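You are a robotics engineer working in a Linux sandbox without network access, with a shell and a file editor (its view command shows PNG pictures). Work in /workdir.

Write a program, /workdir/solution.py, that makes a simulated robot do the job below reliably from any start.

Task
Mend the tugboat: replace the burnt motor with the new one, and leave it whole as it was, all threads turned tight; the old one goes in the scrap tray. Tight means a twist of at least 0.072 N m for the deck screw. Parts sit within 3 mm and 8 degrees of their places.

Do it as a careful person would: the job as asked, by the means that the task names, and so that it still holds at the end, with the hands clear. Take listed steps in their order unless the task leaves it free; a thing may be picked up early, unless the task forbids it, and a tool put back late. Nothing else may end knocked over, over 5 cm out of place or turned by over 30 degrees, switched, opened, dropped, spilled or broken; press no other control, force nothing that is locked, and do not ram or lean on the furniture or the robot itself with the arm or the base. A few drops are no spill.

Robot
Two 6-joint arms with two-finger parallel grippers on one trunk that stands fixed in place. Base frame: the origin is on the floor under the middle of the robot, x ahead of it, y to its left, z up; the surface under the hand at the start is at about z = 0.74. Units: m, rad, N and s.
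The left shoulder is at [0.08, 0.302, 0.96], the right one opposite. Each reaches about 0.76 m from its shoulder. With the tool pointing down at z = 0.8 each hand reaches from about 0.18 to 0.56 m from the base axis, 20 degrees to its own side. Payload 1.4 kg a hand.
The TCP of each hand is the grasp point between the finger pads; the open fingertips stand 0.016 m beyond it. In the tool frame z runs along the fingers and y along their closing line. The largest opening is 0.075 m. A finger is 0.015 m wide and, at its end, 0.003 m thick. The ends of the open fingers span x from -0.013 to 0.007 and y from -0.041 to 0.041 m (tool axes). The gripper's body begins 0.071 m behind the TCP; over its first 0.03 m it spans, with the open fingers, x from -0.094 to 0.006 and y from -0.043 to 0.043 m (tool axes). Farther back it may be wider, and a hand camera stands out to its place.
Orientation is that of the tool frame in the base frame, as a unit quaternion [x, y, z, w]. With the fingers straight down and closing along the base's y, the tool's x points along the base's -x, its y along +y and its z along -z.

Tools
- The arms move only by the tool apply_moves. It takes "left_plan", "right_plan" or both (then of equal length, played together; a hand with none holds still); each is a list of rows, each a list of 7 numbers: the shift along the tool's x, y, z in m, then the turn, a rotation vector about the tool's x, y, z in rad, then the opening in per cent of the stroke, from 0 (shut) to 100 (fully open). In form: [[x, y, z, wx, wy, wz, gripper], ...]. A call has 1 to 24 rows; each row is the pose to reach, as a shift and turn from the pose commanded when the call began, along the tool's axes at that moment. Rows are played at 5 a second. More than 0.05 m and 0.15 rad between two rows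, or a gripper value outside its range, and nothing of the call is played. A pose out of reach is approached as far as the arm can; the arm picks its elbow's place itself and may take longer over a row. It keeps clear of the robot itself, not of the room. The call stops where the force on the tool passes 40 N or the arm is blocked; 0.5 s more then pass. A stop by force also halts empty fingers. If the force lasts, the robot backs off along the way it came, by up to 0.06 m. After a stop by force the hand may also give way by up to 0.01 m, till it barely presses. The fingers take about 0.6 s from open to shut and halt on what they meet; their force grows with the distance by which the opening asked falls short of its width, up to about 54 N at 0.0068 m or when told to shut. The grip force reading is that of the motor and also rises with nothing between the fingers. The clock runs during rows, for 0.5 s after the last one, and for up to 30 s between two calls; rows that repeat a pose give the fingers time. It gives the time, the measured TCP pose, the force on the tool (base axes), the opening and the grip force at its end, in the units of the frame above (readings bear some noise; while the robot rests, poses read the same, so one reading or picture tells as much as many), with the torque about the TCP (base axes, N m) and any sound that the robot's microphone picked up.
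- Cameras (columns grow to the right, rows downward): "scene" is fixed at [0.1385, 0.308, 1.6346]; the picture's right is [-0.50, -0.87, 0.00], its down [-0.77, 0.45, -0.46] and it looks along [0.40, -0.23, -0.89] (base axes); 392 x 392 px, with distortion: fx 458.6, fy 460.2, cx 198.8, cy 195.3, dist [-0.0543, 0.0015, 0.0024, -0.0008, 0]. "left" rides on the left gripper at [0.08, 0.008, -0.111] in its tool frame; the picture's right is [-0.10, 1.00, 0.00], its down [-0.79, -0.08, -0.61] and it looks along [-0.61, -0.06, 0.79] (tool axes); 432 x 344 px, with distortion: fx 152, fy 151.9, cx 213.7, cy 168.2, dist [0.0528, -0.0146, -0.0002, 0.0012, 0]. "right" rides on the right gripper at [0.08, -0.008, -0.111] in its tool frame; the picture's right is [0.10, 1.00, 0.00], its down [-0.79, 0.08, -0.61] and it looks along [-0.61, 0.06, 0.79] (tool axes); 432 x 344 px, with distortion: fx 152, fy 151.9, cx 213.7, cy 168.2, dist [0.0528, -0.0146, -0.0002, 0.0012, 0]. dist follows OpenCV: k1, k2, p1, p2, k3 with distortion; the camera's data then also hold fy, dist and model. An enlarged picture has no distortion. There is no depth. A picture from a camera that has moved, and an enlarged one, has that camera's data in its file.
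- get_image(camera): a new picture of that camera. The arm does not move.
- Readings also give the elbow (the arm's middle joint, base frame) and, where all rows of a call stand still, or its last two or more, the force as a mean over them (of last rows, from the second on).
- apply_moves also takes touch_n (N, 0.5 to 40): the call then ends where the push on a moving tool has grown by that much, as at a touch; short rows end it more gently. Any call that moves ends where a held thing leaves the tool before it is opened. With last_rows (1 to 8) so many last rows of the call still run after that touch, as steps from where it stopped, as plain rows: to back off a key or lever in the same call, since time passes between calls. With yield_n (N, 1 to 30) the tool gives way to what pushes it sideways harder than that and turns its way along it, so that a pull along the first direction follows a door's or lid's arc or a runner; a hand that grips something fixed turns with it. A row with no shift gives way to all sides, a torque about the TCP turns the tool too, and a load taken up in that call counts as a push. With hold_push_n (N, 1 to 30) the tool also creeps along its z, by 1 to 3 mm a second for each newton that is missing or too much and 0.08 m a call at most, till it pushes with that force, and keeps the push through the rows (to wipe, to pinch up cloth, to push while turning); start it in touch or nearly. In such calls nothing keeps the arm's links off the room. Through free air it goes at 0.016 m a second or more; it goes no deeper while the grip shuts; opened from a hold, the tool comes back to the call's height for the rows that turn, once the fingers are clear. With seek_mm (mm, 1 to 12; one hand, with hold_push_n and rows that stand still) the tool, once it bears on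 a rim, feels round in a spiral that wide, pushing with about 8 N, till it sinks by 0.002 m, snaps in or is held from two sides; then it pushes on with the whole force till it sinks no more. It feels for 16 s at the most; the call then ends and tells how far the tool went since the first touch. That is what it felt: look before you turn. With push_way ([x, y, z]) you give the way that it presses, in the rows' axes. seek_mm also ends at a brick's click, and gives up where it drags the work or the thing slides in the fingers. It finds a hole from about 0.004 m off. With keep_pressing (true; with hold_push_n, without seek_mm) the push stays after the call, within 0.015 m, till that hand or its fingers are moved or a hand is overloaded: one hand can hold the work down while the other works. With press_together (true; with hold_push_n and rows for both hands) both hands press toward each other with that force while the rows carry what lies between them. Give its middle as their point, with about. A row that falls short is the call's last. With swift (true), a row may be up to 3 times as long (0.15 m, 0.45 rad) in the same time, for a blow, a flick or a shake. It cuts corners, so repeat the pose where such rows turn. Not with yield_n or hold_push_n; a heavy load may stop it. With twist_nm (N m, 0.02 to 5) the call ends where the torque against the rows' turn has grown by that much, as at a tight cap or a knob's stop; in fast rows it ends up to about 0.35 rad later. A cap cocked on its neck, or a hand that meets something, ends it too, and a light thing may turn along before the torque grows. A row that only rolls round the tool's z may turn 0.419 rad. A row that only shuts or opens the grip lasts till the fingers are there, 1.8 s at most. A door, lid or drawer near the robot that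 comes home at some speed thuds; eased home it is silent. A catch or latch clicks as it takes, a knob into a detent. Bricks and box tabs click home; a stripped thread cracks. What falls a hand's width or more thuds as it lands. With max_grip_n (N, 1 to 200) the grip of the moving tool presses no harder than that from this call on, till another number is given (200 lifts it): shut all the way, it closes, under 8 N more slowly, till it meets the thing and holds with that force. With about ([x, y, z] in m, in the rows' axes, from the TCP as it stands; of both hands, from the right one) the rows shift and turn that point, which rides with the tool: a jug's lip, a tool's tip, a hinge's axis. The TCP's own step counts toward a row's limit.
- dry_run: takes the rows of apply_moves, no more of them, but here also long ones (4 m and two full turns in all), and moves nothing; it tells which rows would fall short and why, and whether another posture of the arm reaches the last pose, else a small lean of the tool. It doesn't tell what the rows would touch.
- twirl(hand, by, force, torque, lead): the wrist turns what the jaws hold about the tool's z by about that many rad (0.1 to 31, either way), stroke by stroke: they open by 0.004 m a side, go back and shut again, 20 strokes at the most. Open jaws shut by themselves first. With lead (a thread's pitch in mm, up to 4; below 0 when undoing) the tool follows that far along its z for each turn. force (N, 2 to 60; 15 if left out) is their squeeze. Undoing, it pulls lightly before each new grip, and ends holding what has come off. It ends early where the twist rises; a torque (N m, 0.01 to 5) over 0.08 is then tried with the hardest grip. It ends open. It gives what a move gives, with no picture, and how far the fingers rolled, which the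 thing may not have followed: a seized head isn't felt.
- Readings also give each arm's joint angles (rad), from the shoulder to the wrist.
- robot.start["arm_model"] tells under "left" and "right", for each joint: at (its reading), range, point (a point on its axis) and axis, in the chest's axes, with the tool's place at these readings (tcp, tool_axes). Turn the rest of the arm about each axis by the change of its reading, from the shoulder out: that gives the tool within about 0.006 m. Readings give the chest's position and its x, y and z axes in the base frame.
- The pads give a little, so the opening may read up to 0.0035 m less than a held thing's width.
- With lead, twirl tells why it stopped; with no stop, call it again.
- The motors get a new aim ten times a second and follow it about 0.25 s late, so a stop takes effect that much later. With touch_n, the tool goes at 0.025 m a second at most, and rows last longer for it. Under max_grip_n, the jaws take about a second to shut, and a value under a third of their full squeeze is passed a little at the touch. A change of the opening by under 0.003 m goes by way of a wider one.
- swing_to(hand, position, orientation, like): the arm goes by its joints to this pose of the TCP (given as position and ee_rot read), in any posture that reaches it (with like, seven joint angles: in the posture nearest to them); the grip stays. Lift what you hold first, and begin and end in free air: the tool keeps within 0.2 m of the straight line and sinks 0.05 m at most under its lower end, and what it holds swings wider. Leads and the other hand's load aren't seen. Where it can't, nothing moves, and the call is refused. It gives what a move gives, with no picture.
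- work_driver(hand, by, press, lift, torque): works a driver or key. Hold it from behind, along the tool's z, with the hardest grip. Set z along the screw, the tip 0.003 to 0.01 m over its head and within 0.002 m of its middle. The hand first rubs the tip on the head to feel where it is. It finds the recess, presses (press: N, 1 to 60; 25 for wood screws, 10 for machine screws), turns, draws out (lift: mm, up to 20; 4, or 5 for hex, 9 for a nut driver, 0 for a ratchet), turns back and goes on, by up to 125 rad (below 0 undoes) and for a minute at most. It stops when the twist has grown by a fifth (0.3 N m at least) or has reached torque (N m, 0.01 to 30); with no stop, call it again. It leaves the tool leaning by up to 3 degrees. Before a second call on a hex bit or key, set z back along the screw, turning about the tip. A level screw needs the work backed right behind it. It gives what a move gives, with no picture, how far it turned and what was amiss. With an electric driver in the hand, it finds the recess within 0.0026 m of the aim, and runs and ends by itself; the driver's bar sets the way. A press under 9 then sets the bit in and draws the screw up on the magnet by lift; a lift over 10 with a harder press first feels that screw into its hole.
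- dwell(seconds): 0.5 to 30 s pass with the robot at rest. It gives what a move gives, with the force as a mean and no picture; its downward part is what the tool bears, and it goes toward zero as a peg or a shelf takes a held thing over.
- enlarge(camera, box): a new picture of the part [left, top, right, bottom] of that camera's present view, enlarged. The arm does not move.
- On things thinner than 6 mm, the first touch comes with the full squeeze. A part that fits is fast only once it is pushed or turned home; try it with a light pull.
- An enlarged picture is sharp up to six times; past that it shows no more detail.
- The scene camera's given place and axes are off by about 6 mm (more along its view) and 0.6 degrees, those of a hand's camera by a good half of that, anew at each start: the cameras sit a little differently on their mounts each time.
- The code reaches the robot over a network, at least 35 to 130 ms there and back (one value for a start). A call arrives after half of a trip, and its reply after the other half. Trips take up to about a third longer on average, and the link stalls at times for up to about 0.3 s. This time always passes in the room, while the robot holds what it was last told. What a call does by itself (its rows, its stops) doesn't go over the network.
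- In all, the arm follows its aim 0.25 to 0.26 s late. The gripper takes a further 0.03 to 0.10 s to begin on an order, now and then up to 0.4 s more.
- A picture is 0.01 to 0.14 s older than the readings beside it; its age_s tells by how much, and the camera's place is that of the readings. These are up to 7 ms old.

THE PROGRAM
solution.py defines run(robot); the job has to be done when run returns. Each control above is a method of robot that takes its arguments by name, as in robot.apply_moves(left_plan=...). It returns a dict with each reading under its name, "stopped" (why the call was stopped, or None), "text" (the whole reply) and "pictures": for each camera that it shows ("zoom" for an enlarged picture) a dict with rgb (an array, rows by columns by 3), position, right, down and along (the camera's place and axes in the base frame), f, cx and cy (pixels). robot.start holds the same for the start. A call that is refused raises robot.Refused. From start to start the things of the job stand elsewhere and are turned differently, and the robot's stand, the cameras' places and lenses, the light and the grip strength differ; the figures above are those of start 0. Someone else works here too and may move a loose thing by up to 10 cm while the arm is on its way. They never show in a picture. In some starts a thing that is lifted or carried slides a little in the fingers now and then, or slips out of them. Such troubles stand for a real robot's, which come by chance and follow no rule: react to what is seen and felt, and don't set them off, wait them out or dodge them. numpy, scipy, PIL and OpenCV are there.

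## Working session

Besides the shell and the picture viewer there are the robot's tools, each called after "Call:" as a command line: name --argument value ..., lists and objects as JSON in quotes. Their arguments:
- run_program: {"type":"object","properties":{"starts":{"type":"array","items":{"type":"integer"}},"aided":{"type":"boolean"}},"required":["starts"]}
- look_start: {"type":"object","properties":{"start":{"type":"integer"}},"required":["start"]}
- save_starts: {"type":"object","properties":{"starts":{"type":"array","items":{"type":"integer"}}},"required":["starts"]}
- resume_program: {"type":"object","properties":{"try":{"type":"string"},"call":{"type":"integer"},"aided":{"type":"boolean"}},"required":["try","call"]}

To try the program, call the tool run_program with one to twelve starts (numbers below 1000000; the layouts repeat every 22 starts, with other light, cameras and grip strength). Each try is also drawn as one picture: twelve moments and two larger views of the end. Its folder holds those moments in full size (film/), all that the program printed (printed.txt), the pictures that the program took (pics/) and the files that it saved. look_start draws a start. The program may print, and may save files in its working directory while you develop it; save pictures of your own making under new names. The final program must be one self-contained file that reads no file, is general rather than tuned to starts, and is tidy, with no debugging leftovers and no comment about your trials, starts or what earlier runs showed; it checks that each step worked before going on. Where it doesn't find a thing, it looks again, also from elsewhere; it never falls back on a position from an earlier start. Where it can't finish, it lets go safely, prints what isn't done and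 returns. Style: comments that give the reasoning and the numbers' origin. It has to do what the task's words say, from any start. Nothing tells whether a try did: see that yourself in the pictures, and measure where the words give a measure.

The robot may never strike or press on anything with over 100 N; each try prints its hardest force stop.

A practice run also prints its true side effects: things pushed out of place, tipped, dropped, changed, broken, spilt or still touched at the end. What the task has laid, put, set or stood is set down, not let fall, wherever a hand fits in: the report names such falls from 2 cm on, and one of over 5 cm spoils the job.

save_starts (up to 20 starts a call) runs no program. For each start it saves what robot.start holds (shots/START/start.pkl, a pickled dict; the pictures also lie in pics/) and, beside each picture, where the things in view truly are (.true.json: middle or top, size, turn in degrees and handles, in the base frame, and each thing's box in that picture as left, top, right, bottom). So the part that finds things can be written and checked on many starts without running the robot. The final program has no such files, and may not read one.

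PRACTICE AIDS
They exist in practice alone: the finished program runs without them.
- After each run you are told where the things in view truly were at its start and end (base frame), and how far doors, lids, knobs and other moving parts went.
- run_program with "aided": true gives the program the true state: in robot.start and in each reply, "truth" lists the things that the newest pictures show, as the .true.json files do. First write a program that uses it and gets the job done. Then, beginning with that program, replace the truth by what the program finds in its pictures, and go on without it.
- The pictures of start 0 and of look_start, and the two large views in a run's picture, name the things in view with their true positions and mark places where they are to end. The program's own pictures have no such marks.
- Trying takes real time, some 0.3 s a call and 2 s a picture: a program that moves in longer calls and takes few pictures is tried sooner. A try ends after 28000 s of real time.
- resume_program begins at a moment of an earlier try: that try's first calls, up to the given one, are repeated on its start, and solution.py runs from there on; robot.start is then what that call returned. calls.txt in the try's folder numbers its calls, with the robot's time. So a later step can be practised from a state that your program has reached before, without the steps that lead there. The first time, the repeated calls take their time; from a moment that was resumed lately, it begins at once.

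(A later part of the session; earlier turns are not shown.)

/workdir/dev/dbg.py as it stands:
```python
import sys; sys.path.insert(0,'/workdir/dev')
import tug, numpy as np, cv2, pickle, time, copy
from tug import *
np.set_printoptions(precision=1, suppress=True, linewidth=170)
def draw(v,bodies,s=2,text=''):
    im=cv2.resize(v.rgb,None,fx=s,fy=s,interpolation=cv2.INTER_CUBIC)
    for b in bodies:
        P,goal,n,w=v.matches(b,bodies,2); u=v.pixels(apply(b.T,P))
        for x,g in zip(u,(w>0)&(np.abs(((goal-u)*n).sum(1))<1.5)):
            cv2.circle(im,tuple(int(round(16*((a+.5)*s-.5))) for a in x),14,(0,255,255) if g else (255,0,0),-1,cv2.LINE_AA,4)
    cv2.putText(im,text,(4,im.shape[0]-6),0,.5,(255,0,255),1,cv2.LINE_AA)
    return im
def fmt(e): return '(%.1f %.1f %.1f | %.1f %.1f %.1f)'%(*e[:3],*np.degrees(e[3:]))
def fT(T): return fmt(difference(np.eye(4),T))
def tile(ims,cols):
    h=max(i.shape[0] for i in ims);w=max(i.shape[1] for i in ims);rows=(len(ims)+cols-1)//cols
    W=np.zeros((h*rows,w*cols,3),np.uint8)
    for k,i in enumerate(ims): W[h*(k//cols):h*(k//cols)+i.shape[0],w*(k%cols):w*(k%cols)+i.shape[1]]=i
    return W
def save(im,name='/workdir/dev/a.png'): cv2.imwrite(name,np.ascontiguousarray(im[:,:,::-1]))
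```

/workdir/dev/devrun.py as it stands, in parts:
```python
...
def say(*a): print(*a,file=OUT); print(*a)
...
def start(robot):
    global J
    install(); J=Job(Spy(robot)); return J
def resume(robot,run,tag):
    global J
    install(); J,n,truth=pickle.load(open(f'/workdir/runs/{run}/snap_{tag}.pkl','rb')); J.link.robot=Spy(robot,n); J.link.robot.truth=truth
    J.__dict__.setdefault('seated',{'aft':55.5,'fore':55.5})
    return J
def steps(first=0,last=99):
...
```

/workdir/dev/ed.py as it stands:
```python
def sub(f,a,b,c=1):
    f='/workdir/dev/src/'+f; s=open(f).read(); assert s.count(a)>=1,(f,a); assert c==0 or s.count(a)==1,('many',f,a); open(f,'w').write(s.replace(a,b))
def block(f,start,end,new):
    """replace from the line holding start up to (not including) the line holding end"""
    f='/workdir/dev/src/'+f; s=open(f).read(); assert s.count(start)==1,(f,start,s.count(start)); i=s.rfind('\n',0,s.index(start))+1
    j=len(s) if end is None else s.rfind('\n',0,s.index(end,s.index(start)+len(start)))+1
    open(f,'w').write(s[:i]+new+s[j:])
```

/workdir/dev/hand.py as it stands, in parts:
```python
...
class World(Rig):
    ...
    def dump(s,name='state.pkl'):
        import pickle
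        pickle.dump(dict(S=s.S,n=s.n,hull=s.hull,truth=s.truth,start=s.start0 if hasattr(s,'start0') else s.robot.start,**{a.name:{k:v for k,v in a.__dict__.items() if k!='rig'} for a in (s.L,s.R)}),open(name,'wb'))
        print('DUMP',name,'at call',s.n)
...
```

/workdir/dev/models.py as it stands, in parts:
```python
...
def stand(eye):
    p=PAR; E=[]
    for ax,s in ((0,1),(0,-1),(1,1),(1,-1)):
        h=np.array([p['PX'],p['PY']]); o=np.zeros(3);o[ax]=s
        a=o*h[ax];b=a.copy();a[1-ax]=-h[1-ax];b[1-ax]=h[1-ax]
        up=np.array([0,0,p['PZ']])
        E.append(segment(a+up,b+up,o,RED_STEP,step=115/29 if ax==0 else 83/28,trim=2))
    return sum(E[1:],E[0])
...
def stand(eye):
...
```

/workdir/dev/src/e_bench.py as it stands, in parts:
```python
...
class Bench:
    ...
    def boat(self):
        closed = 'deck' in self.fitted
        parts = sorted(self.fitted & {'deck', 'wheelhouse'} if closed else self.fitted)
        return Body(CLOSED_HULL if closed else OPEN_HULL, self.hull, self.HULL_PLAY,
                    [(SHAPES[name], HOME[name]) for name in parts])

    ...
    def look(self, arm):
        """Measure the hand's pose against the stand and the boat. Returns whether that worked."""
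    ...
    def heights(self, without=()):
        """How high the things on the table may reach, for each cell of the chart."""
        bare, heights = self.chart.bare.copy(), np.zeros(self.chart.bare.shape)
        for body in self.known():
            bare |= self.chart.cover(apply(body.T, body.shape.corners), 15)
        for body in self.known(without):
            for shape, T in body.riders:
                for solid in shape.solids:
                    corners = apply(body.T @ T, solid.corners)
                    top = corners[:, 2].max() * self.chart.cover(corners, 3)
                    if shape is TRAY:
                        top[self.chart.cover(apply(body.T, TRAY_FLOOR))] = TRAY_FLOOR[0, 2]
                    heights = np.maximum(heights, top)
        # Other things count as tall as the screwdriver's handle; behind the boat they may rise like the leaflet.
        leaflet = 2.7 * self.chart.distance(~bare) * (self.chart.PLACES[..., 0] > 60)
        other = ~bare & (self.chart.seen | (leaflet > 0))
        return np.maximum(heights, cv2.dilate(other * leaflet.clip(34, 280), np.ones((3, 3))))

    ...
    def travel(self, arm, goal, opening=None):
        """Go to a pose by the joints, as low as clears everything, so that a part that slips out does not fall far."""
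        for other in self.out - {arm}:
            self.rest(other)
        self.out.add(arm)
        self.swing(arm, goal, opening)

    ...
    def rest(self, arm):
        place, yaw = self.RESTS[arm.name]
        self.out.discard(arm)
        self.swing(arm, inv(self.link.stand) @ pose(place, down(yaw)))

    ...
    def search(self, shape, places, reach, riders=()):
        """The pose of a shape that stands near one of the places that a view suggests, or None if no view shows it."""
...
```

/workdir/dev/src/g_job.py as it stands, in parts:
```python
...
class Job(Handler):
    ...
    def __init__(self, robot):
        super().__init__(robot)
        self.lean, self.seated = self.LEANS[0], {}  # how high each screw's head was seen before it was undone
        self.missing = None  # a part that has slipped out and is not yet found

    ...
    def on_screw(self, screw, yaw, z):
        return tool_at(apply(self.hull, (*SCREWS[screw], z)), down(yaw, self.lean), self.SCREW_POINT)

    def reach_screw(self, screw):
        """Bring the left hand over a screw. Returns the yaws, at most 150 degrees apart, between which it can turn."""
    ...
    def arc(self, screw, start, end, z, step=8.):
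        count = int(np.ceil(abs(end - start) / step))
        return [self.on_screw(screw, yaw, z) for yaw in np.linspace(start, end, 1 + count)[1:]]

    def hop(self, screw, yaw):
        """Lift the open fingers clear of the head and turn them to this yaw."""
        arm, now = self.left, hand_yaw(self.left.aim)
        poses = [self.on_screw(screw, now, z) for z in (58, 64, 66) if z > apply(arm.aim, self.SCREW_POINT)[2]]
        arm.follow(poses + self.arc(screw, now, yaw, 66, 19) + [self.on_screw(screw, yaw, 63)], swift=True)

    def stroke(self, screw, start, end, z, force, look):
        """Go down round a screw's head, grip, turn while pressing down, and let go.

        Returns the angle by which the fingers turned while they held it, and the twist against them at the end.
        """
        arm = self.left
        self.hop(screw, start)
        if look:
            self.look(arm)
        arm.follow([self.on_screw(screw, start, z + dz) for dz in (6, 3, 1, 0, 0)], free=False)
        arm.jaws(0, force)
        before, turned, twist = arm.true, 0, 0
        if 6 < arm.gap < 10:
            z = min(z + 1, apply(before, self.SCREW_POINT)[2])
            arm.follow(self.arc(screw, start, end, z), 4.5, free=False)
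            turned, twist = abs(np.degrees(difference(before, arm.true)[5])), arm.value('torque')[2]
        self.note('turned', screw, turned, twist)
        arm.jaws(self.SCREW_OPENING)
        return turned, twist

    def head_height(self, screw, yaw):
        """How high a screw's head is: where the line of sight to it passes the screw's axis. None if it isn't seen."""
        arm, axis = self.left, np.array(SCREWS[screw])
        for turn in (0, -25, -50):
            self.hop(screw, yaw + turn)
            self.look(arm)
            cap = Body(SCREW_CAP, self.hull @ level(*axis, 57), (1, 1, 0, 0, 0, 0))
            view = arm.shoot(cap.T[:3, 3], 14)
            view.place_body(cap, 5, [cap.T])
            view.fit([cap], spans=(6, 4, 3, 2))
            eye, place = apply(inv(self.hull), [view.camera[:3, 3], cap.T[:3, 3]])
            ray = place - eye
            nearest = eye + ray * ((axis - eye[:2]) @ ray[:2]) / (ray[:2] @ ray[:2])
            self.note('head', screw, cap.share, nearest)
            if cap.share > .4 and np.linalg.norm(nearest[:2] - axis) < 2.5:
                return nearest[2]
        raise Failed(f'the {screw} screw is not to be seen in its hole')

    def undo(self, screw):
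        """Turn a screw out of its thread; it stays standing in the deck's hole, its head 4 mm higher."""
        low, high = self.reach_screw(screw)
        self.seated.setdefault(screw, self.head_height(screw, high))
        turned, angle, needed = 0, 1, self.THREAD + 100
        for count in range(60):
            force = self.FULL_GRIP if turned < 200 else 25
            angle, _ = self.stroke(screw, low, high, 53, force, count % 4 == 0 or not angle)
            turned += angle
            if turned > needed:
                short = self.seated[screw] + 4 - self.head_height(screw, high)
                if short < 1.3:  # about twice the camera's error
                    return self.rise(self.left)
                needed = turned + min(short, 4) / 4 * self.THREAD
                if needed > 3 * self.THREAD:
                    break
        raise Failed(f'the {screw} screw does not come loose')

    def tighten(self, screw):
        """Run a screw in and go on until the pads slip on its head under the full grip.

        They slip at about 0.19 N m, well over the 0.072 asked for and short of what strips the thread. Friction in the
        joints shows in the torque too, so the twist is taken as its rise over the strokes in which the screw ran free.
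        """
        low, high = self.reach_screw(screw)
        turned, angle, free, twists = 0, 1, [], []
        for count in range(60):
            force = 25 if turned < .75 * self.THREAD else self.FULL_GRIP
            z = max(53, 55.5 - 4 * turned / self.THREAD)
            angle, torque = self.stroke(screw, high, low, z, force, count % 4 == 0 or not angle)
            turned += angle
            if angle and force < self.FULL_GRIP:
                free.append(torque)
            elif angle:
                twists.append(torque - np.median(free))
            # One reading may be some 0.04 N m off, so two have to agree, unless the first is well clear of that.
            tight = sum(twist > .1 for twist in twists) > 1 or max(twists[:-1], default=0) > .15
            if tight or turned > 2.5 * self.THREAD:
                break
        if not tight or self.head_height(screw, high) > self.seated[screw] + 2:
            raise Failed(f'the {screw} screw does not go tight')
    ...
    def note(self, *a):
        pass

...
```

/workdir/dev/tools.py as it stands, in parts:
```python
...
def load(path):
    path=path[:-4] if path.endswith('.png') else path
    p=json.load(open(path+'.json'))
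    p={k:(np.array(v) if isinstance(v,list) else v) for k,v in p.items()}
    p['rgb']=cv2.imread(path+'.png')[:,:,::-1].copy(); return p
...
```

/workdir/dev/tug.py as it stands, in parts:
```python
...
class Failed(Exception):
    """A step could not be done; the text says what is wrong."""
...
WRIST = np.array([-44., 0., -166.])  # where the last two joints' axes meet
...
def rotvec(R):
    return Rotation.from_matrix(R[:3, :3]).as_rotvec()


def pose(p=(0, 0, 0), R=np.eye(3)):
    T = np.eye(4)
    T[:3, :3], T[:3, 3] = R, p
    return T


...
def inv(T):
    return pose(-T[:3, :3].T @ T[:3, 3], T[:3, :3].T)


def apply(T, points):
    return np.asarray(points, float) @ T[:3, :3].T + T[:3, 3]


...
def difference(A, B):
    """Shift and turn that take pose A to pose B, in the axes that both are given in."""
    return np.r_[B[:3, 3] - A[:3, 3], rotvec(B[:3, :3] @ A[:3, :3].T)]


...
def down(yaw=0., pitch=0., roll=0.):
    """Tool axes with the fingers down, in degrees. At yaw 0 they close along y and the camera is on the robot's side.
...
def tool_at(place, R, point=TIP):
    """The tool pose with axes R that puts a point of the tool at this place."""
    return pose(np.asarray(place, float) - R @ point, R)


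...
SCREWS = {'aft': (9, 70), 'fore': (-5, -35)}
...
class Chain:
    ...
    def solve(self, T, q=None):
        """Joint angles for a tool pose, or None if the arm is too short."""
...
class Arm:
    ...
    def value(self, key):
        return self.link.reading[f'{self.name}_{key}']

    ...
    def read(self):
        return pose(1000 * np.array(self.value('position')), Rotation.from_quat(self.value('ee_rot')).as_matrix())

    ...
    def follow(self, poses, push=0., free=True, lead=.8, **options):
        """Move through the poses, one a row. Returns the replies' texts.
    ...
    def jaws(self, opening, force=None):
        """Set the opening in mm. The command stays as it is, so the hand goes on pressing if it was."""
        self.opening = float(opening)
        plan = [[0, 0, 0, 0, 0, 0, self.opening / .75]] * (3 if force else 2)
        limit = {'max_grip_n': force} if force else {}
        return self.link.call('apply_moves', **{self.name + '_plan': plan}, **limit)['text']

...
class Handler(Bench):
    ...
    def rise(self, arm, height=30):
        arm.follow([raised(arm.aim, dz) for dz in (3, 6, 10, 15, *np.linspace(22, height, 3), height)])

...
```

```bash
cd /workdir/runs/049_start33; awk '/===== 10/{f=1} /===== 12/{f=0} f' log.txt | grep -v "T@.*\(hull\|deck \[\|tray\|motor\|wheel\)" | awk '/jaws/&&/gap [0-9]\./{printf "\n%s", gensub(/ F .*gap/," gap",1)} /jaws/&&/gap 0/{next} /NOTE turned/{printf " => %s %s tip %s %s %s",$5,$6,$10,$11,$12} /^ *v[0-9]/{printf "\n%s",$0} /T@/{printf " |%s %s %s %s y%s",$4,$5,$6,$7,$9} /stopped/{printf " STOP"}' | sed 's/  */ /g; s/jaws left tip//' | cut -c1-215 | tail -48
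```

```text
 #518  [ -2.6 -30.2 55.2] off (-0.1 1.4 0.0 | 0.2 0.4 0.5) gap 7.8 ff 37.8 => 148.28 0.09 tip -6.8 -38.5 54.7] |[ -6. -35. 51.] y-121.0
 #523  [ -3.4 -30.5 54.9] off (-1.0 1.2 0.1 | -0.2 0.1 0.7) gap 7.8 ff 38.0 => 148.11 0.09 tip -7.9 -37. 54.5] |[ -7. -35. 51.] y90.0
 #528  [ -2.8 -30.8 54.8] off (-0.4 0.9 0.3 | -0.1 0.0 0.7) gap 7.8 ff 35.9 => 148.11 0.1 tip -7.2 -37.1 54.3] |[ -7. -35. 51.] y-57.0
 v105 114/131 112/112 cam (-0.4 0.2 0.1 | -0.0 0.1 0.1) body (-0.3 1.0 0.2 | -0.0 0.2 0.7)
 #534  [ -3.8 -31.4 54.9] off (-0.5 0.2 0.5 | 0.0 0.2 0.8) gap 7.8 ff 37.0 => 148.13 0.1 tip -8.5 -37.1 54.5] |[ -8. -35. 51.] y155.0
 #539  [ -3.7 -30.4 55.1] off (-0.5 1.3 0.8 | -0.1 -0.0 0.7) gap 7.8 ff 24.7 => 149.36 0.09 tip -7.2 -37.5 54.5] |[ -6. -35. 50.] y9.0
 #544  [ -3.6 -30.3 55.1] off (-0.4 1.4 0.8 | -0.1 0.1 0.9) gap 7.8 ff 52.0 => 148.23 0.11 tip -7.6 -38.1 54.7] |[ -7. -35. 50.] y-139.0
 #549  [ -4.2 -29.9 55.6] off (-0.9 1.7 1.3 | 0.1 0.2 0.9) gap 7.8 ff 51.9 => 148.54 0.07 tip -6.6 -38.2 55.2] |[ -6. -35. 50.] y73.0
 v106 112/132 113/113 cam (0.4 -0.1 0.1 | -0.0 -0.1 -0.1) body (-0.1 1.1 0.2 | -0.0 0.2 0.7)
 #555  [ -3.6 -30.6 55.3] off (-0.5 0.8 1.0 | -0.0 0.2 1.0) gap 7.5 ff 51.9 => 148.31 0.19 tip -8.6 -35.4 54.8] |[ -8. -35. 50.] y-17.0
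 #560  [ -3.1 -29.7 55.1] off (-0.0 1.7 0.8 | 0.0 -0.0 0.8) gap 7.5 ff 52.1 STOP => 79.35 -0.08 tip -1.7 -32.7 55.7] |[ -8. -36. 49.] y-18.0
 #565  [ -5. -31.8 56.9] off (-1.8 -0.3 2.6 | -0.6 0.0 1.6) gap 0.0 ff 39.9 => 0 0 tip -5. -31.8 56.9] |[ -7. -37. 48.] y-17.0
 v107 99/132 10/114 cam (-0.7 -1.8 0.1 | -0.1 0.1 -0.4) body (-0.3 1.1 0.2 | -0.0 0.2 0.7)
 v108 98/132 14/113 cam (-0.7 -1.8 0.2 | -0.1 0.1 -0.4) body (-0.5 0.8 0.2 | -0.0 0.2 0.5)
 #570  [ -6.7 -30.6 52.9] off (-3.4 0.8 -1.4 | 0.4 0.7 1.1) gap 0.0 ff 39.8 => 0 0 tip -6.7 -30.6 52.9] |[ -5. -37. 44.] y-25.0 |[-8. 69. 59.] yaw ytilt
 v109 108/133 21/111 cam (-1.0 -1.6 -0.4 | 0.0 0.1 -0.5) body (0.2 0.9 0.2 | -0.0 0.2 1.1)
 v110 108/133 21/111 cam (-1.0 -1.6 -0.4 | 0.0 0.1 -0.5) body (0.2 0.9 0.2 | -0.0 0.2 1.1)
 #575  [ -6.9 -29.5 53.2] off (-3.6 1.9 -1.1 | 0.1 0.8 0.8) gap 0.0 ff 40.1 => 0 0 tip -6.9 -29.5 53.2] |[ -6. -34. 44.] y-24.0
 v111 110/135 32/110 cam (-1.3 -1.9 -0.6 | -0.0 0.2 -0.5) body (0.1 1.0 0.2 | -0.0 0.2 0.8)
 #580  [ -8. -26.3 53. ] off (-4.9 5.1 -1.3 | 0.7 1.1 0.7) gap 0.0 ff 40.4 => 0 0 tip -8. -26.3 53. |[ -5. -34. 45.] y-22.0
 v112 106/124 28/114 cam (0.1 0.6 0.1 | 0.2 -0.0 -0.1) body (-0.0 1.6 0.3 | -0.0 0.2 0.1)
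 #585  [ -4.4 -28.6 56.5] off (-1.0 2.2 2.1 | 0.8 0.1 0.5) gap 0.0 ff 39.9 => 0 0 tip -4.4 -28.6 56.5] |[ -6. -35. 47.] y-23.0
 v113 108/132 11/110 cam (-0.1 -0.7 0.1 | -0.1 -0.0 -0.0) body (-0.1 1.6 0.3 | -0.0 0.2 0.1)
 v114 108/132 11/110 cam (-0.1 -0.7 0.1 | -0.1 -0.0 -0.0) body (-0.1 1.6 0.3 | -0.0 0.2 0.1)
 #590  [ -4. -31. 56.8] off (-0.7 0.1 2.5 | -0.2 0.1 0.2) gap 0.0 ff 40.0 => 0 0 tip -4. -31. 56.8] |[ -5. -37. 47.] y-17.0
 v115 99/132 11/112 cam (-0.1 -1.1 0.1 | -0.1 -0.0 -0.1) body (0.1 1.5 0.3 | -0.0 0.2 0.2)
 v116 99/132 11/112 cam (-0.1 -1.1 0.1 | -0.1 -0.0 -0.1) body (0.1 1.5 0.3 | -0.0 0.2 0.2)
 #595  [ -0.1 -32.7 59.3] off (3.0 -1.6 4.9 | -0.4 -0.6 0.4) gap 0.0 ff 39.7 => 0 0 tip -0.1 -32.7 59.3] |[ -5. -42. 50.] y-11.0 |[-9. 64. 60.] yaw ytilt
 v117 98/132 7/112 cam (-0.0 -0.7 0.3 | -0.1 -0.0 -0.1) body (-0.1 1.6 0.3 | -0.0 0.2 0.2)
 v118 98/132 7/112 cam (-0.0 -0.7 0.3 | -0.1 -0.0 -0.1) body (-0.1 1.6 0.3 | -0.0 0.2 0.2)
 #600  [ 0.6 -32.5 59.7] off (3.6 -1.3 5.3 | -0.7 -0.9 0.3) gap 0.0 ff 40.4 => 0 0 tip 0.6 -32.5 59.7] |[-10. -37. 51.] yaw ytilt
 v119 111/129 113/113 cam (0.8 0.2 0.4 | -0.1 -0.1 -0.0) body (-0.1 -0.1 0.2 | -0.0 0.2 1.0)
 #605  [ -1.2 -30.9 55. ] off (1.5 1.7 0.6 | 0.6 -0.5 0.2) gap 6.6 ff 52.0 STOP => 44.75 -0.05 tip 4.4 -33.1 57.2] |[ -8. -35. 49.] y-12.0
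 #610  [ -3.9 -30.5 55.1] off (-1.0 2.2 0.8 | 0.2 0.0 1.3) gap 7.5 ff 51.7 => 148.16 0.19 tip -7.9 -36.5 54.5] |[ -8. -35. 49.] y-88.0
 v120 111/130 113/113 cam (0.0 0.7 -0.1 | 0.0 -0.0 0.2) body (0.4 0.9 0.2 | -0.0 0.2 1.5)
 #616  [ -4.3 -31. 54.9] off (-2.2 0.8 0.6 | 0.2 0.3 0.7) gap 7.5 ff 52.1 STOP => 66.19 -0.09 tip 4. -35. 55.7] |[ -8. -35. 49.] y-88.0
 #621  [ -2.5 -30.3 54.5] off (-0.4 1.4 0.2 | 0.0 -0.1 1.4) gap 7.8 ff 52.3 STOP => 124.95 -0.1 tip 0. -43.6 55.3] |[ -8. -35. 49.] y-91.0
 #626  [ -3.3 -29.7 54.9] off (-1.2 2.0 0.6 | 0.1 0.0 1.6) gap 7.5 ff 52.4 STOP => 62.16 -0.07 tip 4. -35.1 57.3] |[ -8. -35. 49.] y-90.0
 #631  [ -4.1 -30.4 54.7] off (-2.0 1.3 0.4 | 0.0 -0.1 1.4) gap 7.5 ff 51.8 STOP => 64.69 -0.11 tip 4.2 -34.8 57.3] |[ -8. -35. 49.] y-94.0
 v121 112/132 110/110 cam (0.0 0.5 -0.1 | -0.0 0.1 0.2) body (-1.1 1.4 0.2 | -0.0 0.2 0.2)
 #637  [ -5.4 -30.5 55.1] off (-1.0 0.6 0.8 | 0.2 0.0 1.5) gap 7.5 ff 51.7 => 148.21 0.17 tip -8.7 -34.4 54.9] |[ -8. -35. 49.] y-95.0
 #642  [ -4.5 -30.5 55. ] off (-0.2 0.7 0.7 | -0.1 -0.0 0.9) gap 7.5 ff 52.0 => 147.53 0.18 tip -8.6 -34.4 54.7] |[ -8. -35. 49.] y-95.0
 #647  [ -4.6 -30.4 55. ] off (-0.3 0.7 0.7 | 0.1 0.1 0.9) gap 7.5 ff 52.0 => 148.35 0.19 tip -8.8 -33.4 54.7] |[ -8. -35. 49.] y-95.0
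 #652  [ -4.1 -30.6 54.8] off (0.1 0.6 0.5 | -0.2 -0.2 1.0) gap 7.5 ff 51.9 => 147.27 0.23 tip -8.5 -32.6 53.9] |[ -8. -35. 49.] y-101.0
 v122 111/130 113/113 cam (0.2 -0.0 0.0 | 0.0 -0.1 0.0) body (0.5 0.9 0.2 | -0.1 0.2 2.1)
 #658  [ -2.2 -31.4 54.9] off (-0.7 0.3 0.6 | 0.2 0.2 0.6) gap 7.5 ff 52.3 => 147.0 0.21 tip -8.5 -34.7 54.2] |[ -8. -35. 49.] y-102.0
 v123 109/129 113/113 cam (-0.2 0.1 0.1 | -0.0 0.0 0.1) body (0.7 0.7 0.2 | -0.1 0.2 2.3)
 v124 26/29 cam (0.0 -0.0 0.0 | -0.0 -0.0 -0.0) body (-5.2 -36.4 57.3 | -0.1 0.2 2.3) |[ -4. -36. 49.] y-100.0 |[ -4. -36. 49.] y-100.0
```

```bash
cd /workdir/dev; cat > tw.py <<'E'
import sys,re,glob
for d in sorted(glob.glob(f'/workdir/runs/{sys.argv[1]}_start*'),key=lambda s:int(s.split('start')[1])):
    L=open(d+'/log.txt').read().split('\n'); step=0; R={}
    for i,l in enumerate(L):
        if l.startswith('====='): step=int(l.split()[1])
        m=re.search(r'NOTE turned (\w+) ([\d.]+) (-?[\d.]+).*off \((.*?)\).*gap ([\d.]+) ff ([\d.]+)',l)
        if m and step in(10,11):
            for x in L[i+1:i+3]:
                k=re.search(r'T@\d+ deck screw \[(.*?)\] yaw (-?\d+)',x)
                if k and (float(k[1].split()[1])>20)==(m[1]=='aft'): R.setdefault(m[1],[]).append((int(k[2]),float(m[3]),m[4].split()[-1],m[5],m[6],k[1].split()[0]))
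    for s,r in R.items():
        print(d.split('start')[1],s,' '.join(f'[{(a[0]-b[0]+30)%360-30} t{b[1]} lag{b[2]} g{b[3]} f{b[4][:2]}]' for a,b in list(zip(r,r[1:]))[-4:]))
E
python3 tw.py 049
```

```text
22 aft [149 t0.06 lag2.3 g7.5 f53] [53 t0.08 lag2.6 g7.5 f54] [105 t0.23 lag3.1 g7.3 f54] [10 t0.12 lag2.7 g7.3 f54]
22 fore [147 t0.09 lag2.2 g7.5 f54] [149 t0.06 lag2.4 g7.3 f53] [131 t0.29 lag3.3 g7.3 f54] [5 t0.15 lag2.3 g7.3 f53]
23 aft [148 t0.1 lag2.8 g7.5 f55] [125 t0.29 lag2.1 g7.5 f54] [-1 t0.0 lag0.8 g0.0 f38] [15 t0.08 lag2.5 g7.0 f55]
23 fore [147 t0.05 lag2.5 g7.8 f55] [149 t0.05 lag2.6 g7.5 f55] [140 t0.3 lag3.8 g7.5 f55] [4 t0.16 lag3.4 g7.2 f55]
24 aft [148 t0.09 lag1.6 g7.7 f50] [148 t0.1 lag2.3 g7.7 f50] [114 t0.26 lag3.3 g7.4 f50] [-1 t-0.04 lag0.0 g0.0 f35]
24 fore [143 t0.07 lag0.8 g7.7 f50] [143 t0.09 lag0.7 g7.7 f50] [116 t0.33 lag1.9 g7.4 f50] [6 t0.13 lag1.3 g7.4 f50]
25 aft [148 t0.06 lag2.4 g7.6 f56] [148 t0.05 lag2.4 g7.6 f57] [101 t0.23 lag3.4 g7.2 f57] [90 t0.24 lag3.6 g7.2 f57]
25 fore [148 t0.1 lag1.1 g7.6 f57] [151 t0.05 lag0.9 g7.6 f56] [136 t0.23 lag2.1 g7.2 f56] [45 t0.21 lag1.9 g7.2 f57]
26 aft [148 t0.14 lag2.6 g7.6 f51] [150 t0.08 lag1.3 g7.3 f51] [127 t0.28 lag3.3 g7.3 f51] [41 t0.23 lag3.3 g7.3 f51]
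26 fore [148 t0.07 lag1.3 g7.8 f50] [150 t0.08 lag1.4 g7.8 f51] [133 t0.27 lag2.2 g7.6 f51] [7 t0.24 lag2.1 g7.3 f50]
28 aft [140 t0.06 lag1.0 g7.5 f59] [139 t0.15 lag1.3 g7.5 f58] [127 t0.34 lag2.3 g7.2 f58] [38 t0.3 lag1.7 g7.5 f59]
28 fore [134 t0.04 lag0.3 g7.5 f59] [134 t0.03 lag0.3 g7.5 f59] [133 t0.19 lag1.2 g7.5 f58] [84 t0.22 lag1.2 g7.2 f59]
29 aft [148 t0.13 lag2.4 g7.6 f52] [149 t0.1 lag2.5 g7.6 f53] [129 t0.3 lag3.3 g7.4 f53] [32 t0.26 lag3.2 g7.6 f53]
29 fore [114 t0.11 lag0.9 g7.6 f53] [115 t0.12 lag0.9 g7.6 f52] [114 t0.2 lag1.3 g7.4 f52] [82 t0.23 lag1.7 g7.2 f52]
30 aft [149 t0.12 lag2.8 g7.4 f55] [148 t0.15 lag2.7 g7.4 f55] [131 t0.24 lag2.2 g7.4 f56] [31 t0.27 lag3.3 g7.4 f55]
30 fore [6 t0.18 lag3.5 g7.4 f56] [3 t0.19 lag3.3 g7.4 f55] [92 t0.28 lag3.4 g7.4 f56] [26 t0.25 lag2.1 g7.4 f57]
31 aft [150 t0.11 lag2.2 g7.3 f56] [148 t0.1 lag3.2 g7.3 f56] [132 t0.29 lag4.1 g7.3 f55] [53 t0.23 lag3.6 g7.3 f56]
31 fore [148 t0.13 lag3.1 g7.7 f56] [147 t0.08 lag3.2 g7.7 f55] [143 t0.34 lag4.1 g7.3 f56] [5 t-0.08 lag0.0 g0.0 f43]
32 aft [146 t0.1 lag2.8 g7.4 f56] [148 t0.08 lag3.2 g7.5 f57] [146 t0.28 lag4.0 g7.4 f57] [6 t0.18 lag3.7 g7.4 f56]
32 fore [140 t0.1 lag1.8 g7.5 f56] [137 t0.09 lag1.9 g7.5 f57] [126 t0.27 lag2.8 g7.4 f57] [1 t0.28 lag2.6 g7.3 f57]
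33 aft [149 t0.12 lag2.7 g7.5 f52] [51 t0.19 lag3.1 g7.5 f51] [113 t0.3 lag3.4 g7.5 f51] [18 t0.17 lag3.3 g7.2 f51]
33 fore [0 t0.18 lag3.4 g7.5 f52] [0 t0.19 lag2.6 g7.5 f52] [6 t0.23 lag3.7 g7.5 f52] [1 t0.21 lag3.6 g7.5 f52]
```

```bash
cd /workdir; cat > solution.py <<'E'
import sys; sys.path.insert(0,'/workdir/dev')
import devrun as D, re
from dbg import *
def run(robot):
    J=D.start(robot)
    for a in (J.right,J.left): J.rest(a)
    out=[]
    for arm,other,sg in ((J.left,J.right,1),(J.right,J.left,-1)):
        J.travel(arm,inv(J.link.stand)@pose((400,sg*150,850),down(0,20)))
        for y,(yaw,pitch) in product((250,180,120,60,0,-60),((0,30),(0,5),(-45,30),(45,30),(90,-20),(90,10),(-90,20))):
            if sg<0 and y not in(60,-60): continue
            xs=np.arange(380,150,-10)
            P=[tool_at((x,sg*y,748),down(sg*yaw,pitch)) for x in xs]
            steps=[inv(arm.command)@T for T in P]
            try: r=robot.dry_run(**{arm.name+'_plan':[[*(T[:3,3]/1000).tolist(),*rotvec(T).tolist(),50] for T in steps]})
            except robot.Refused as e: D.say('ref',e); continue
            out.append((arm.name,sg*y,sg*yaw,pitch,r['text'],P,[arm.chain.solve(T) for T in P]))
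        J.rest(arm)
    D.say(out[0][4],out[7][4],out[30][4],sep='\n--\n')
    pickle.dump(out,open('dry.pkl','wb'))
E
```

```text
(no output)
```

Call:
run_program --starts '[25]'

```text
start 25: the program crashed; ended at 25 s after 62 calls; force stops 0; side effects: none; picture: runs/050_start25/film.png
truly, at the start (base frame, m): tugboat hull middle [0.465, 0.026, 0.775], turned -90.0 degrees; new motor middle [0.589, -0.247, 0.748], turned 83.0 degrees; boat deck middle [0.465, 0.026, 0.805], turned -90.0 degrees; wheelhouse middle [0.465, 0.004, 0.808], turned -90.0 degrees; scrap tray top [0.457, -0.22, 0.744], turned 42.0 degrees; cross screwdriver middle [0.315, -0.195, 0.755], turned -107.0 degrees; scrap tray middle [0.457, -0.22, 0.752], turned 42.0 degrees; screw tray middle [0.575, 0.23, 0.746], turned -90.0 degrees
truly, at the end (base frame, m): tugboat hull middle [0.465, 0.026, 0.775], turned -90.0 degrees; new motor middle [0.589, -0.247, 0.748], turned 83.0 degrees; boat deck middle [0.465, 0.026, 0.805], turned -90.0 degrees; wheelhouse middle [0.465, 0.004, 0.808], turned -90.0 degrees; scrap tray top [0.457, -0.22, 0.744], turned 42.0 degrees; cross screwdriver middle [0.315, -0.195, 0.755], turned -107.0 degrees; scrap tray middle [0.457, -0.22, 0.752], turned 42.0 degrees; screw tray middle [0.575, 0.23, 0.746], turned -90.0 degrees
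Traceback (most recent call last):
  File "solution.py", line 19, in run
    D.say(out[0][4],out[7][4],out[30][4],sep='\n--\n')
    ~~~~~^^^^^^^^^^^^^^^^^^^^^^^^^^^^^^^^^^^^^^^^^^^^^
TypeError: say() got an unexpected keyword argument 'sep'
```

```bash
cd /workdir; sed -i "s/    D.say(out\[0\]\[4\].*/    D.say(out[0][4]); D.say(out[30][4])/" solution.py
```

```text
(no output)
```

Call:
run_program --starts '[25]' --aided true

```text
start 25: the program ran to its end; ended at 25 s after 62 calls; force stops 0; side effects: none; picture: runs/051_start25/film.png
truly, at the start (base frame, m): tugboat hull middle [0.465, 0.026, 0.775], turned -90.0 degrees; new motor middle [0.589, -0.247, 0.748], turned 83.0 degrees; boat deck middle [0.465, 0.026, 0.805], turned -90.0 degrees; wheelhouse middle [0.465, 0.004, 0.808], turned -90.0 degrees; scrap tray top [0.457, -0.22, 0.744], turned 42.0 degrees; cross screwdriver middle [0.315, -0.195, 0.755], turned -107.0 degrees; scrap tray middle [0.457, -0.22, 0.752], turned 42.0 degrees; screw tray middle [0.575, 0.23, 0.746], turned -90.0 degrees
truly, at the end (base frame, m): tugboat hull middle [0.465, 0.026, 0.775], turned -90.0 degrees; new motor middle [0.589, -0.247, 0.748], turned 83.0 degrees; boat deck middle [0.465, 0.026, 0.805], turned -90.0 degrees; wheelhouse middle [0.465, 0.004, 0.808], turned -90.0 degrees; scrap tray top [0.457, -0.22, 0.744], turned 42.0 degrees; cross screwdriver middle [0.315, -0.195, 0.755], turned -107.0 degrees; scrap tray middle [0.457, -0.22, 0.752], turned 42.0 degrees; screw tray middle [0.575, 0.23, 0.746], turned -90.0 degrees
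left hand would fall short: row 8, 9, 10, 11, 12, 13, 14, 15, 16, 17, 18, 19, 20, 21, 22, 23 (row 8: the arm would meet the robot's body; short by 0.011 m and 0.0 rad; no clear posture reaches the last pose from here)
left hand would fall short: row 12, 13, 14, 15, 16, 17, 18, 19, 20, 21, 22, 23 (row 12: the arm would meet the robot's body; short by 0.004 m and 0.0 rad; no clear posture reaches the last pose from here)
```

```bash
cd /workdir/dev; cat > t.py <<'E'
from dbg import *
import re
out=pickle.load(open('../runs/051_start25/dry.pkl','rb'))
for name,y,yaw,pitch,text,P,Q in out:
    m=re.search(r'\(row (\d+): (.*?);(.*?);',text+';')
    if not m: print(name,y,yaw,pitch,'free',text[:40]); continue
    k=int(m[1])-1; T=P[k]; q=Q[k]
    print(name[0],y,yaw,pitch,'tipx',380-10*k,m[2][-14:],m[3][9:18],'cam',apply(T,(94,0,-120)).round(),'wrist',apply(T,WRIST).round(),'q',None if q is None else np.round(q,2).tolist())
E
python3 t.py | cut -c1-170
```

```text
l 250 0 30 tipx 310 e robot's body  0.011 m  cam [161. 250. 818.] wrist [257. 250. 927.] q [0.25, 0.16, 2.79, -0.32, 1.69, 0.22]
l 250 0 5 tipx 210 e robot's body  0.005 m  cam [105. 250. 875.] wrist [238. 250. 933.] q [0.27, 0.11, 2.73, 0.22, 1.59, 0.27]
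l 250 -45 30 tipx 270 e robot's body  0.004 m  cam [165. 355. 818.] wrist [233. 287. 927.] q [0.07, 0.06, 2.88, -0.21, 1.24, -0.64]
l 250 45 30 tipx 280 e robot's body  0.007 m  cam [175. 145. 818.] wrist [243. 213. 927.] q [0.45, 0.17, 2.7, 0.08, 2.06, 1.18]
l 250 90 -20 tipx 220 e robot's body  0.006 m  cam [220. 208. 907.] wrist [220. 353. 904.] q [-0.32, 0.27, 2.76, 0.22, 1.24, 1.23]
l 250 90 10 tipx 220 e robot's body  0.006 m  cam [220. 134. 865.] wrist [220. 262. 934.] q [0.23, 0.06, 2.77, 0.35, 1.74, 1.81]
l 250 -90 20 tipx 220 e robot's body  0.005 m  cam [220. 385. 843.] wrist [220. 271. 934.] q [0.18, 0.03, 2.81, 0.24, 1.23, -1.38]
l 180 0 30 tipx 310 e robot's body  0.011 m  cam [161. 180. 818.] wrist [257. 180. 927.] q [0.55, 0.23, 2.67, -0.21, 1.83, 0.49]
l 180 0 5 tipx 190 e robot's body  0.004 m  cam [ 85. 180. 875.] wrist [218. 180. 933.] q [0.65, 0.15, 2.67, 0.25, 1.62, 0.65]
l 180 -45 30 tipx 270 e robot's body  0.004 m  cam [165. 285. 818.] wrist [233. 217. 927.] q [0.45, 0.12, 2.84, -0.31, 1.4, -0.3]
l 180 45 30 tipx 280 e robot's body  0.008 m  cam [175.  75. 818.] wrist [243. 143. 927.] q [0.71, 0.3, 2.5, 0.3, 2.09, 1.49]
l 180 90 -20 tipx 220 e robot's body  0.007 m  cam [220. 138. 907.] wrist [220. 283. 904.] q [0.1, 0.23, 2.84, 0.04, 1.22, 1.68]
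l 180 90 10 tipx 250  the shoulder)  0.011 m  cam [250.  64. 865.] wrist [250. 192. 934.] q [0.52, 0.24, 2.54, 0.45, 1.72, 2.1]
l 180 -90 20 tipx 220 e robot's body  0.006 m  cam [220. 315. 843.] wrist [220. 201. 934.] q [0.55, 0.09, 2.75, 0.11, 1.28, -0.99]
l 120 0 30 tipx 310 e robot's body  0.011 m  cam [161. 120. 818.] wrist [257. 120. 927.] q [0.74, 0.33, 2.5, -0.09, 1.91, 0.67]
l 120 0 5 tipx 170 e robot's body  0.008 m  cam [ 65. 120. 875.] wrist [198. 120. 933.] q [0.92, 0.24, 2.55, 0.3, 1.64, 0.92]
l 120 -45 30 tipx 270 e robot's body  0.004 m  cam [165. 225. 818.] wrist [233. 157. 927.] q [0.69, 0.21, 2.71, -0.31, 1.52, -0.08]
l 120 45 30 tipx 280 e robot's body  0.008 m  cam [175.  15. 818.] wrist [243.  83. 927.] q [0.87, 0.44, 2.28, 0.48, 2.09, 1.67]
l 120 90 -20 tipx 220 e robot's body  0.007 m  cam [220.  78. 907.] wrist [220. 223. 904.] q [0.45, 0.25, 2.81, -0.07, 1.26, 2.04]
l 120 90 10 tipx 370  the shoulder)  0.007 m  cam [370.   4. 865.] wrist [370. 132. 934.] q [0.5, 0.61, 1.93, 0.68, 1.72, 2.07]
l 120 -90 20 tipx 220 e robot's body  0.007 m  cam [220. 255. 843.] wrist [220. 141. 934.] q [0.78, 0.2, 2.62, 0.07, 1.33, -0.76]
l 60 0 30 tipx 310 e robot's body  0.012 m  cam [161.  60. 818.] wrist [257.  60. 927.] q [0.88, 0.44, 2.29, 0.05, 1.97, 0.81]
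l 60 0 5 tipx 170 e robot's body  0.008 m  cam [ 65.  60. 875.] wrist [198.  60. 933.] q [1.05, 0.38, 2.34, 0.38, 1.65, 1.05]
l 60 -45 30 tipx 270 e robot's body  0.004 m  cam [165. 165. 818.] wrist [233.  97. 927.] q [0.87, 0.32, 2.54, -0.24, 1.61, 0.07]
l 60 45 30 tipx 280 e robot's body  0.008 m  cam [175. -45. 818.] wrist [243.  23. 927.] q [0.99, 0.58, 2.03, 0.65, 2.08, 1.8]
l 60 90 -20 tipx 320  the shoulder)  0.011 m  cam [320.  18. 907.] wrist [320. 163. 904.] q [0.48, 0.51, 2.32, 0.15, 1.26, 2.08]
l 60 90 10 tipx 380  the shoulder)  0.01 m a cam [380. -56. 865.] wrist [380.  72. 934.] q [0.62, 0.73, 1.71, 0.8, 1.71, 2.2]
l 60 -90 20 tipx 220 e robot's body  0.007 m  cam [220. 195. 843.] wrist [220.  81. 934.] q [0.94, 0.32, 2.44, 0.09, 1.37, -0.6]
l 0 0 30 tipx 310 e robot's body  0.011 m  cam [161.   0. 818.] wrist [257.   0. 927.] q [0.99, 0.57, 2.05, 0.21, 2.0, 0.92]
l 0 0 5 tipx 170 e robot's body  0.008 m  cam [ 65.   0. 875.] wrist [198.   0. 933.] q [1.14, 0.52, 2.09, 0.49, 1.65, 1.14]
l 0 -45 30 tipx 270 e robot's body  0.004 m  cam [165. 105. 818.] wrist [233.  37. 927.] q [0.99, 0.44, 2.33, -0.14, 1.67, 0.18]
l 0 45 30 tipx 280 e robot's body  0.008 m  cam [ 175. -105.  818.] wrist [243. -37. 927.] q [1.07, 0.73, 1.74, 0.83, 2.07, 1.9]
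l 0 90 -20 tipx 380  the shoulder)  0.009 m  cam [380. -42. 907.] wrist [380. 103. 904.] q [0.55, 0.7, 1.93, 0.32, 1.28, 2.15]
l 0 90 10 tipx 380  the shoulder)  0.025 m  cam [ 380. -116.  865.] wrist [380.  12. 934.] q [0.73, 0.86, 1.47, 0.93, 1.7, 2.31]
l 0 -90 20 tipx 220 e robot's body  0.007 m  cam [220. 135. 843.] wrist [220.  21. 934.] q [1.05, 0.46, 2.22, 0.16, 1.4, -0.49]
l -60 0 30 tipx 310 e robot's body  0.011 m  cam [161. -60. 818.] wrist [257. -60. 927.] q [1.07, 0.72, 1.77, 0.38, 2.02, 1.01]
l -60 0 5 tipx 170 e robot's body  0.009 m  cam [ 65. -60. 875.] wrist [198. -60. 933.] q [1.2, 0.68, 1.81, 0.62, 1.65, 1.2]
l -60 -45 30 tipx 270 e robot's body  0.004 m  cam [165.  45. 818.] wrist [233. -23. 927.] q [1.08, 0.57, 2.09, -0.02, 1.72, 0.26]
l -60 45 30 tipx 280 e robot's body  0.008 m  cam [ 175. -165.  818.] wrist [243. -97. 927.] q [1.14, 0.92, 1.39, 1.03, 2.06, 1.97]
l -60 90 -20 tipx 380  the shoulder)  0.024 m  cam [ 380. -102.  907.] wrist [380.  43. 904.] q [0.68, 0.79, 1.76, 0.37, 1.3, 2.28]
l -60 90 10 tipx 380  the shoulder)  0.042 m  cam [ 380. -176.  865.] wrist [380. -48. 934.] q [0.83, 1.03, 1.14, 1.1, 1.69, 2.41]
l -60 -90 20 tipx 220 e robot's body  0.007 m  cam [220.  75. 843.] wrist [220. -39. 934.] q [1.13, 0.6, 1.97, 0.25, 1.42, -0.42]
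r -60 0 30 tipx 310 e robot's body  0.012 m  cam [161. -60. 818.] wrist [257. -60. 927.] q [0.88, 0.44, 2.29, 0.05, 1.97, 0.81]
r -60 0 5 tipx 170 e robot's body  0.009 m  cam [ 65. -60. 875.] wrist [198. -60. 933.] q [1.05, 0.38, 2.34, 0.38, 1.65, 1.05]
r -60 45 30 tipx 270 e robot's body  0.004 m  cam [ 165. -165.  818.] wrist [233. -97. 927.] q [0.87, 0.32, 2.54, -0.24, 1.61, 0.07]
r -60 -45 30 tipx 280 e robot's body  0.008 m  cam [175.  45. 818.] wrist [243. -23. 927.] q [0.99, 0.58, 2.03, 0.65, 2.08, 1.8]
r -60 -90 -20 tipx 320  the shoulder)  0.007 m  cam [320. -18. 907.] wrist [ 320. -163.  904.] q [0.48, 0.51, 2.32, 0.15, 1.26, 2.08]
r -60 -90 10 tipx 380  the shoulder)  0.011 m  cam [380.  56. 865.] wrist [380. -72. 934.] q [0.62, 0.73, 1.71, 0.81, 1.71, 2.2]
r -60 90 20 tipx 220 e robot's body  0.007 m  cam [ 220. -195.  843.] wrist [220. -81. 934.] q [0.94, 0.32, 2.44, 0.09, 1.37, -0.6]
r 60 0 30 tipx 310 e robot's body  0.012 m  cam [161.  60. 818.] wrist [257.  60. 927.] q [1.07, 0.72, 1.77, 0.38, 2.02, 1.01]
r 60 0 5 tipx 170 e robot's body  0.009 m  cam [ 65.  60. 875.] wrist [198.  60. 933.] q [1.21, 0.68, 1.8, 0.62, 1.65, 1.2]
r 60 45 30 tipx 270 e robot's body  0.004 m  cam [165. -45. 818.] wrist [233.  23. 927.] q [1.08, 0.57, 2.09, -0.02, 1.72, 0.26]
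r 60 -45 30 tipx 280 e robot's body  0.008 m  cam [175. 165. 818.] wrist [243.  97. 927.] q [1.14, 0.92, 1.39, 1.03, 2.06, 1.97]
r 60 -90 -20 tipx 380  the shoulder)  0.025 m  cam [380. 102. 907.] wrist [380. -43. 904.] q [0.68, 0.79, 1.76, 0.37, 1.3, 2.28]
r 60 -90 10 tipx 380  the shoulder)  0.044 m  cam [380. 176. 865.] wrist [380.  48. 934.] q [0.83, 1.03, 1.14, 1.1, 1.69, 2.41]
r 60 90 20 tipx 220 e robot's body  0.007 m  cam [220. -75. 843.] wrist [220.  39. 934.] q [1.13, 0.6, 1.97, 0.25, 1.42, -0.42]
```

```bash
cd /workdir/dev; python3 - <<'E'
from ed import *
block('g_job.py',"    def stroke(self, screw","    def head_height",'''    def stroke(self, screw, start, end, z, force, look, **options):
        """Go down round a screw's head, grip, turn while pressing down, and let go.

        Returns the twist against the fingers at the end, or None if they did not hold the head all the way.
        """
        arm, twist = self.left, None
        self.hop(screw, start)
        if look and not self.look(arm) and not self.look(arm):
            raise Failed('the boat is not to be seen sitting in its stand')
        arm.follow([self.on_screw(screw, start, z + dz) for dz in (6, 3, 1, 0, 0)], free=False)
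        arm.jaws(0, force)
        before = arm.true
        if 6 < arm.gap < 10:  # the head is 8 mm wide
            z = min(z + 1, apply(before, self.SCREW_POINT)[2])
            if 'cut short' not in arm.follow(self.arc(screw, start, end, z), 4.5, free=False, **options):
                twist = arm.value('torque')[2]
            self.driven[screw] -= np.degrees(difference(before, arm.true)[5])
        self.note('turned', screw, abs(np.degrees(difference(before, arm.true)[5])), twist or 0)
        arm.jaws(self.SCREW_OPENING)
        return twist

''')
block('g_job.py',"    def undo(self, screw)","    # Parts",'''    def undo(self, screw):
        """Turn a screw out of its thread; it stays standing in the deck's hole, its head 4 mm higher."""
        low, high = self.reach_screw(screw)
        self.seated.setdefault(screw, self.head_height(screw, high))
        twist, needed = 0, self.THREAD + 100
        for count in range(60):
            force = self.FULL_GRIP if self.driven[screw] > -200 else 25
            twist = self.stroke(screw, low, high, 53, force, count % 4 == 0 or twist is None)
            turned = -self.driven[screw]
            if turned > needed:
                short = self.seated[screw] + 4 - self.head_height(screw, high)
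                # The two heights may be 1.3 mm off together; more of that is granted the longer it has been turned.
                if short < 1.3 * turned / self.THREAD:
                    self.driven[screw] = 0
                    return self.rise(self.left)
                needed = turned + min(short, 4) / 4 * self.THREAD
                if needed > 3 * self.THREAD:
                    break
        raise Failed(f'the {screw} screw does not come loose')

    def run_in(self, screw, low, high):
        """Turn a screw in until it begins to resist. The twists read on the way are those of the joints' friction."""
        twist = 0
        for count in range(40):
            share = self.driven[screw] / self.THREAD
            z, force = max(53, 55.5 - 4 * share), 25 if share < .75 else self.FULL_GRIP
            twist = self.stroke(screw, high, low, z, force, count % 4 == 0 or twist is None, twist_nm=.07)
            if share < .75 and twist is not None:
                self.idle[screw].append(twist)
            elif share > 1.3 or share >= .75 and (twist is None or twist > np.median(self.idle[screw]) + .07):
                return
        raise Failed(f'the {screw} screw does not run in')

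    def tighten(self, screw):
        """Run a screw in, then go on by 40 degrees at a time until the twist has twice been 0.11 N m over the idle one.

        That is the 0.072 asked for plus the scatter of the readings. The twist grows by about 0.04 with each stroke.
        Longer ones won't do: once the pads slip, at 0.1 to 0.2 N m, they roll along the head and drag the boat.
        """
        low, high = self.reach_screw(screw)
        self.run_in(screw, low, high)
        twists = []
        while sum(twist > np.median(self.idle[screw]) + .11 for twist in twists) < 2:
            if len(twists) > 30:
                raise Failed(f'the {screw} screw does not go tight')
            twists.append(self.stroke(screw, low + 40, low, 53, self.FULL_GRIP, len(twists) % 2 == 0) or 0)
        if self.driven[screw] < .9 * self.THREAD and self.head_height(screw, high) > self.seated[screw] + 2:
            raise Failed(f'the {screw} screw jams before it is down')
        self.rise(self.left)

''')
sub('g_job.py',"""        self.missing = None""","""        self.driven = {screw: 0. for screw in SCREWS}  # degrees clockwise since it was last seated or free
        self.idle = {screw: [] for screw in SCREWS}  # twists read while it ran free
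        self.missing = None""")
sub('e_bench.py',"""        # Other things count as tall""","""        # The arms keep clear of the robot's own frame, up to 170 mm ahead and 865 mm high (found with dry runs).
        heights[apply(self.link.stand, self.chart.PLACES)[..., 0] < 175] = 870 - self.link.stand[2, 3]
        # Other things count as tall""")
s=open('devrun.py').read()
s=s.replace("    J.__dict__.setdefault('seated',{'aft':55.5,'fore':55.5})\n","    J.__dict__.setdefault('driven',{'aft':0.,'fore':0.}); J.__dict__.setdefault('idle',{'aft':[],'fore':[]})\n")
open('devrun.py','w').write(s)
E
./build.sh; grep "SNAP 9" ../runs/049_start{33,30,28}/log.txt
cat > /workdir/solution.py <<'E'
import sys; sys.path.insert(0,'/workdir/dev')
import devrun as D
from dbg import *
def run(robot):
    J=D.resume(robot,'049_start33',9); D.steps(10,11)
E
```

```text
../runs/049_start33/log.txt:SNAP 9 at call 399 pics 100 clock 741.9
../runs/049_start30/log.txt:SNAP 9 at call 401 pics 105 clock 719.6
../runs/049_start28/log.txt:SNAP 9 at call 413 pics 100 clock 821.3Traceback (most recent call last):
  File "<stdin>", line 75, in <module>
  File "/workdir/dev/ed.py", line 2, in sub
    f='/workdir/dev/src/'+f; s=open(f).read(); assert s.count(a)>=1,(f,a); assert c==0 or s.count(a)==1,('many',f,a); open(f,'w').write(s.replace(a,b))
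                                                                                  ^^^^^^^^^^^^^^^^^^^^^
AssertionError: ('many', '/workdir/dev/src/g_job.py', '        self.missing = None')
```

```bash
cd /workdir/dev; python3 - <<'E'
from ed import *
sub('g_job.py',"""        self.missing = None  # a part""","""        self.driven = {screw: 0. for screw in SCREWS}  # degrees clockwise since it was last seated or free
        self.idle = {screw: [] for screw in SCREWS}  # twists read while it ran free
        self.missing = None  # a part""")
sub('e_bench.py',"""        # Other things count as tall""","""        # The arms keep clear of the robot's own frame, up to 170 mm ahead and 865 mm high (found with dry runs).
        heights[apply(self.link.stand, self.chart.PLACES)[..., 0] < 175] = 870 - self.link.stand[2, 3]
        # Other things count as tall""")
s=open('devrun.py').read()
s=s.replace("    J.__dict__.setdefault('seated',{'aft':55.5,'fore':55.5})\n","    J.__dict__.setdefault('driven',{'aft':0.,'fore':0.}); J.__dict__.setdefault('idle',{'aft':[],'fore':[]})\n")
open('devrun.py','w').write(s)
E
./build.sh
```

```text
(no output)
```

Call:
resume_program --try "049_start33" --call 399 --aided true

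```text
start 33: the program ran to its end; ended at 1216 s after 179 calls; force stops 0; side effects: none; picture: runs/052_start33/film.png
truly, at the start (base frame, m): tugboat hull middle [0.515, 0.176, 0.775], turned -90.0 degrees; new motor middle [0.531, -0.024, 0.748], turned 120.0 degrees; boat deck middle [0.515, 0.176, 0.805], turned -90.0 degrees; wheelhouse middle [0.515, 0.154, 0.808], turned -90.0 degrees; scrap tray top [0.633, -0.03, 0.744], turned 81.0 degrees; cross screwdriver middle [0.5, -0.194, 0.755], turned -91.0 degrees; screw tray middle [0.625, 0.38, 0.746], turned -90.0 degrees; scrap tray middle [0.633, -0.03, 0.752], turned 81.0 degrees
truly, at the end (base frame, m): tugboat hull middle [0.516, 0.175, 0.775], turned -89.0 degrees; new motor middle [0.516, 0.21, 0.772], turned 90.0 degrees; boat deck middle [0.516, 0.175, 0.805], turned -89.0 degrees; deck screw middle [0.524, 0.246, 0.789], turned -11.0 degrees; deck screw middle [0.511, 0.139, 0.789], turned -53.0 degrees; wheelhouse middle [0.42, 0.213, 0.756], turned -89.0 degrees; burnt motor middle [0.631, -0.031, 0.752], turned 150.0 degrees; scrap tray top [0.633, -0.03, 0.744], turned 81.0 degrees; scrap tray middle [0.633, -0.03, 0.752], turned 81.0 degrees; screw tray middle [0.625, 0.38, 0.746], turned -90.0 degrees; cross screwdriver middle [0.5, -0.194, 0.755], turned -91.0 degrees; tugboat leaflet middle [0.861, 0.109, 0.873], turned -88.0 degrees
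```

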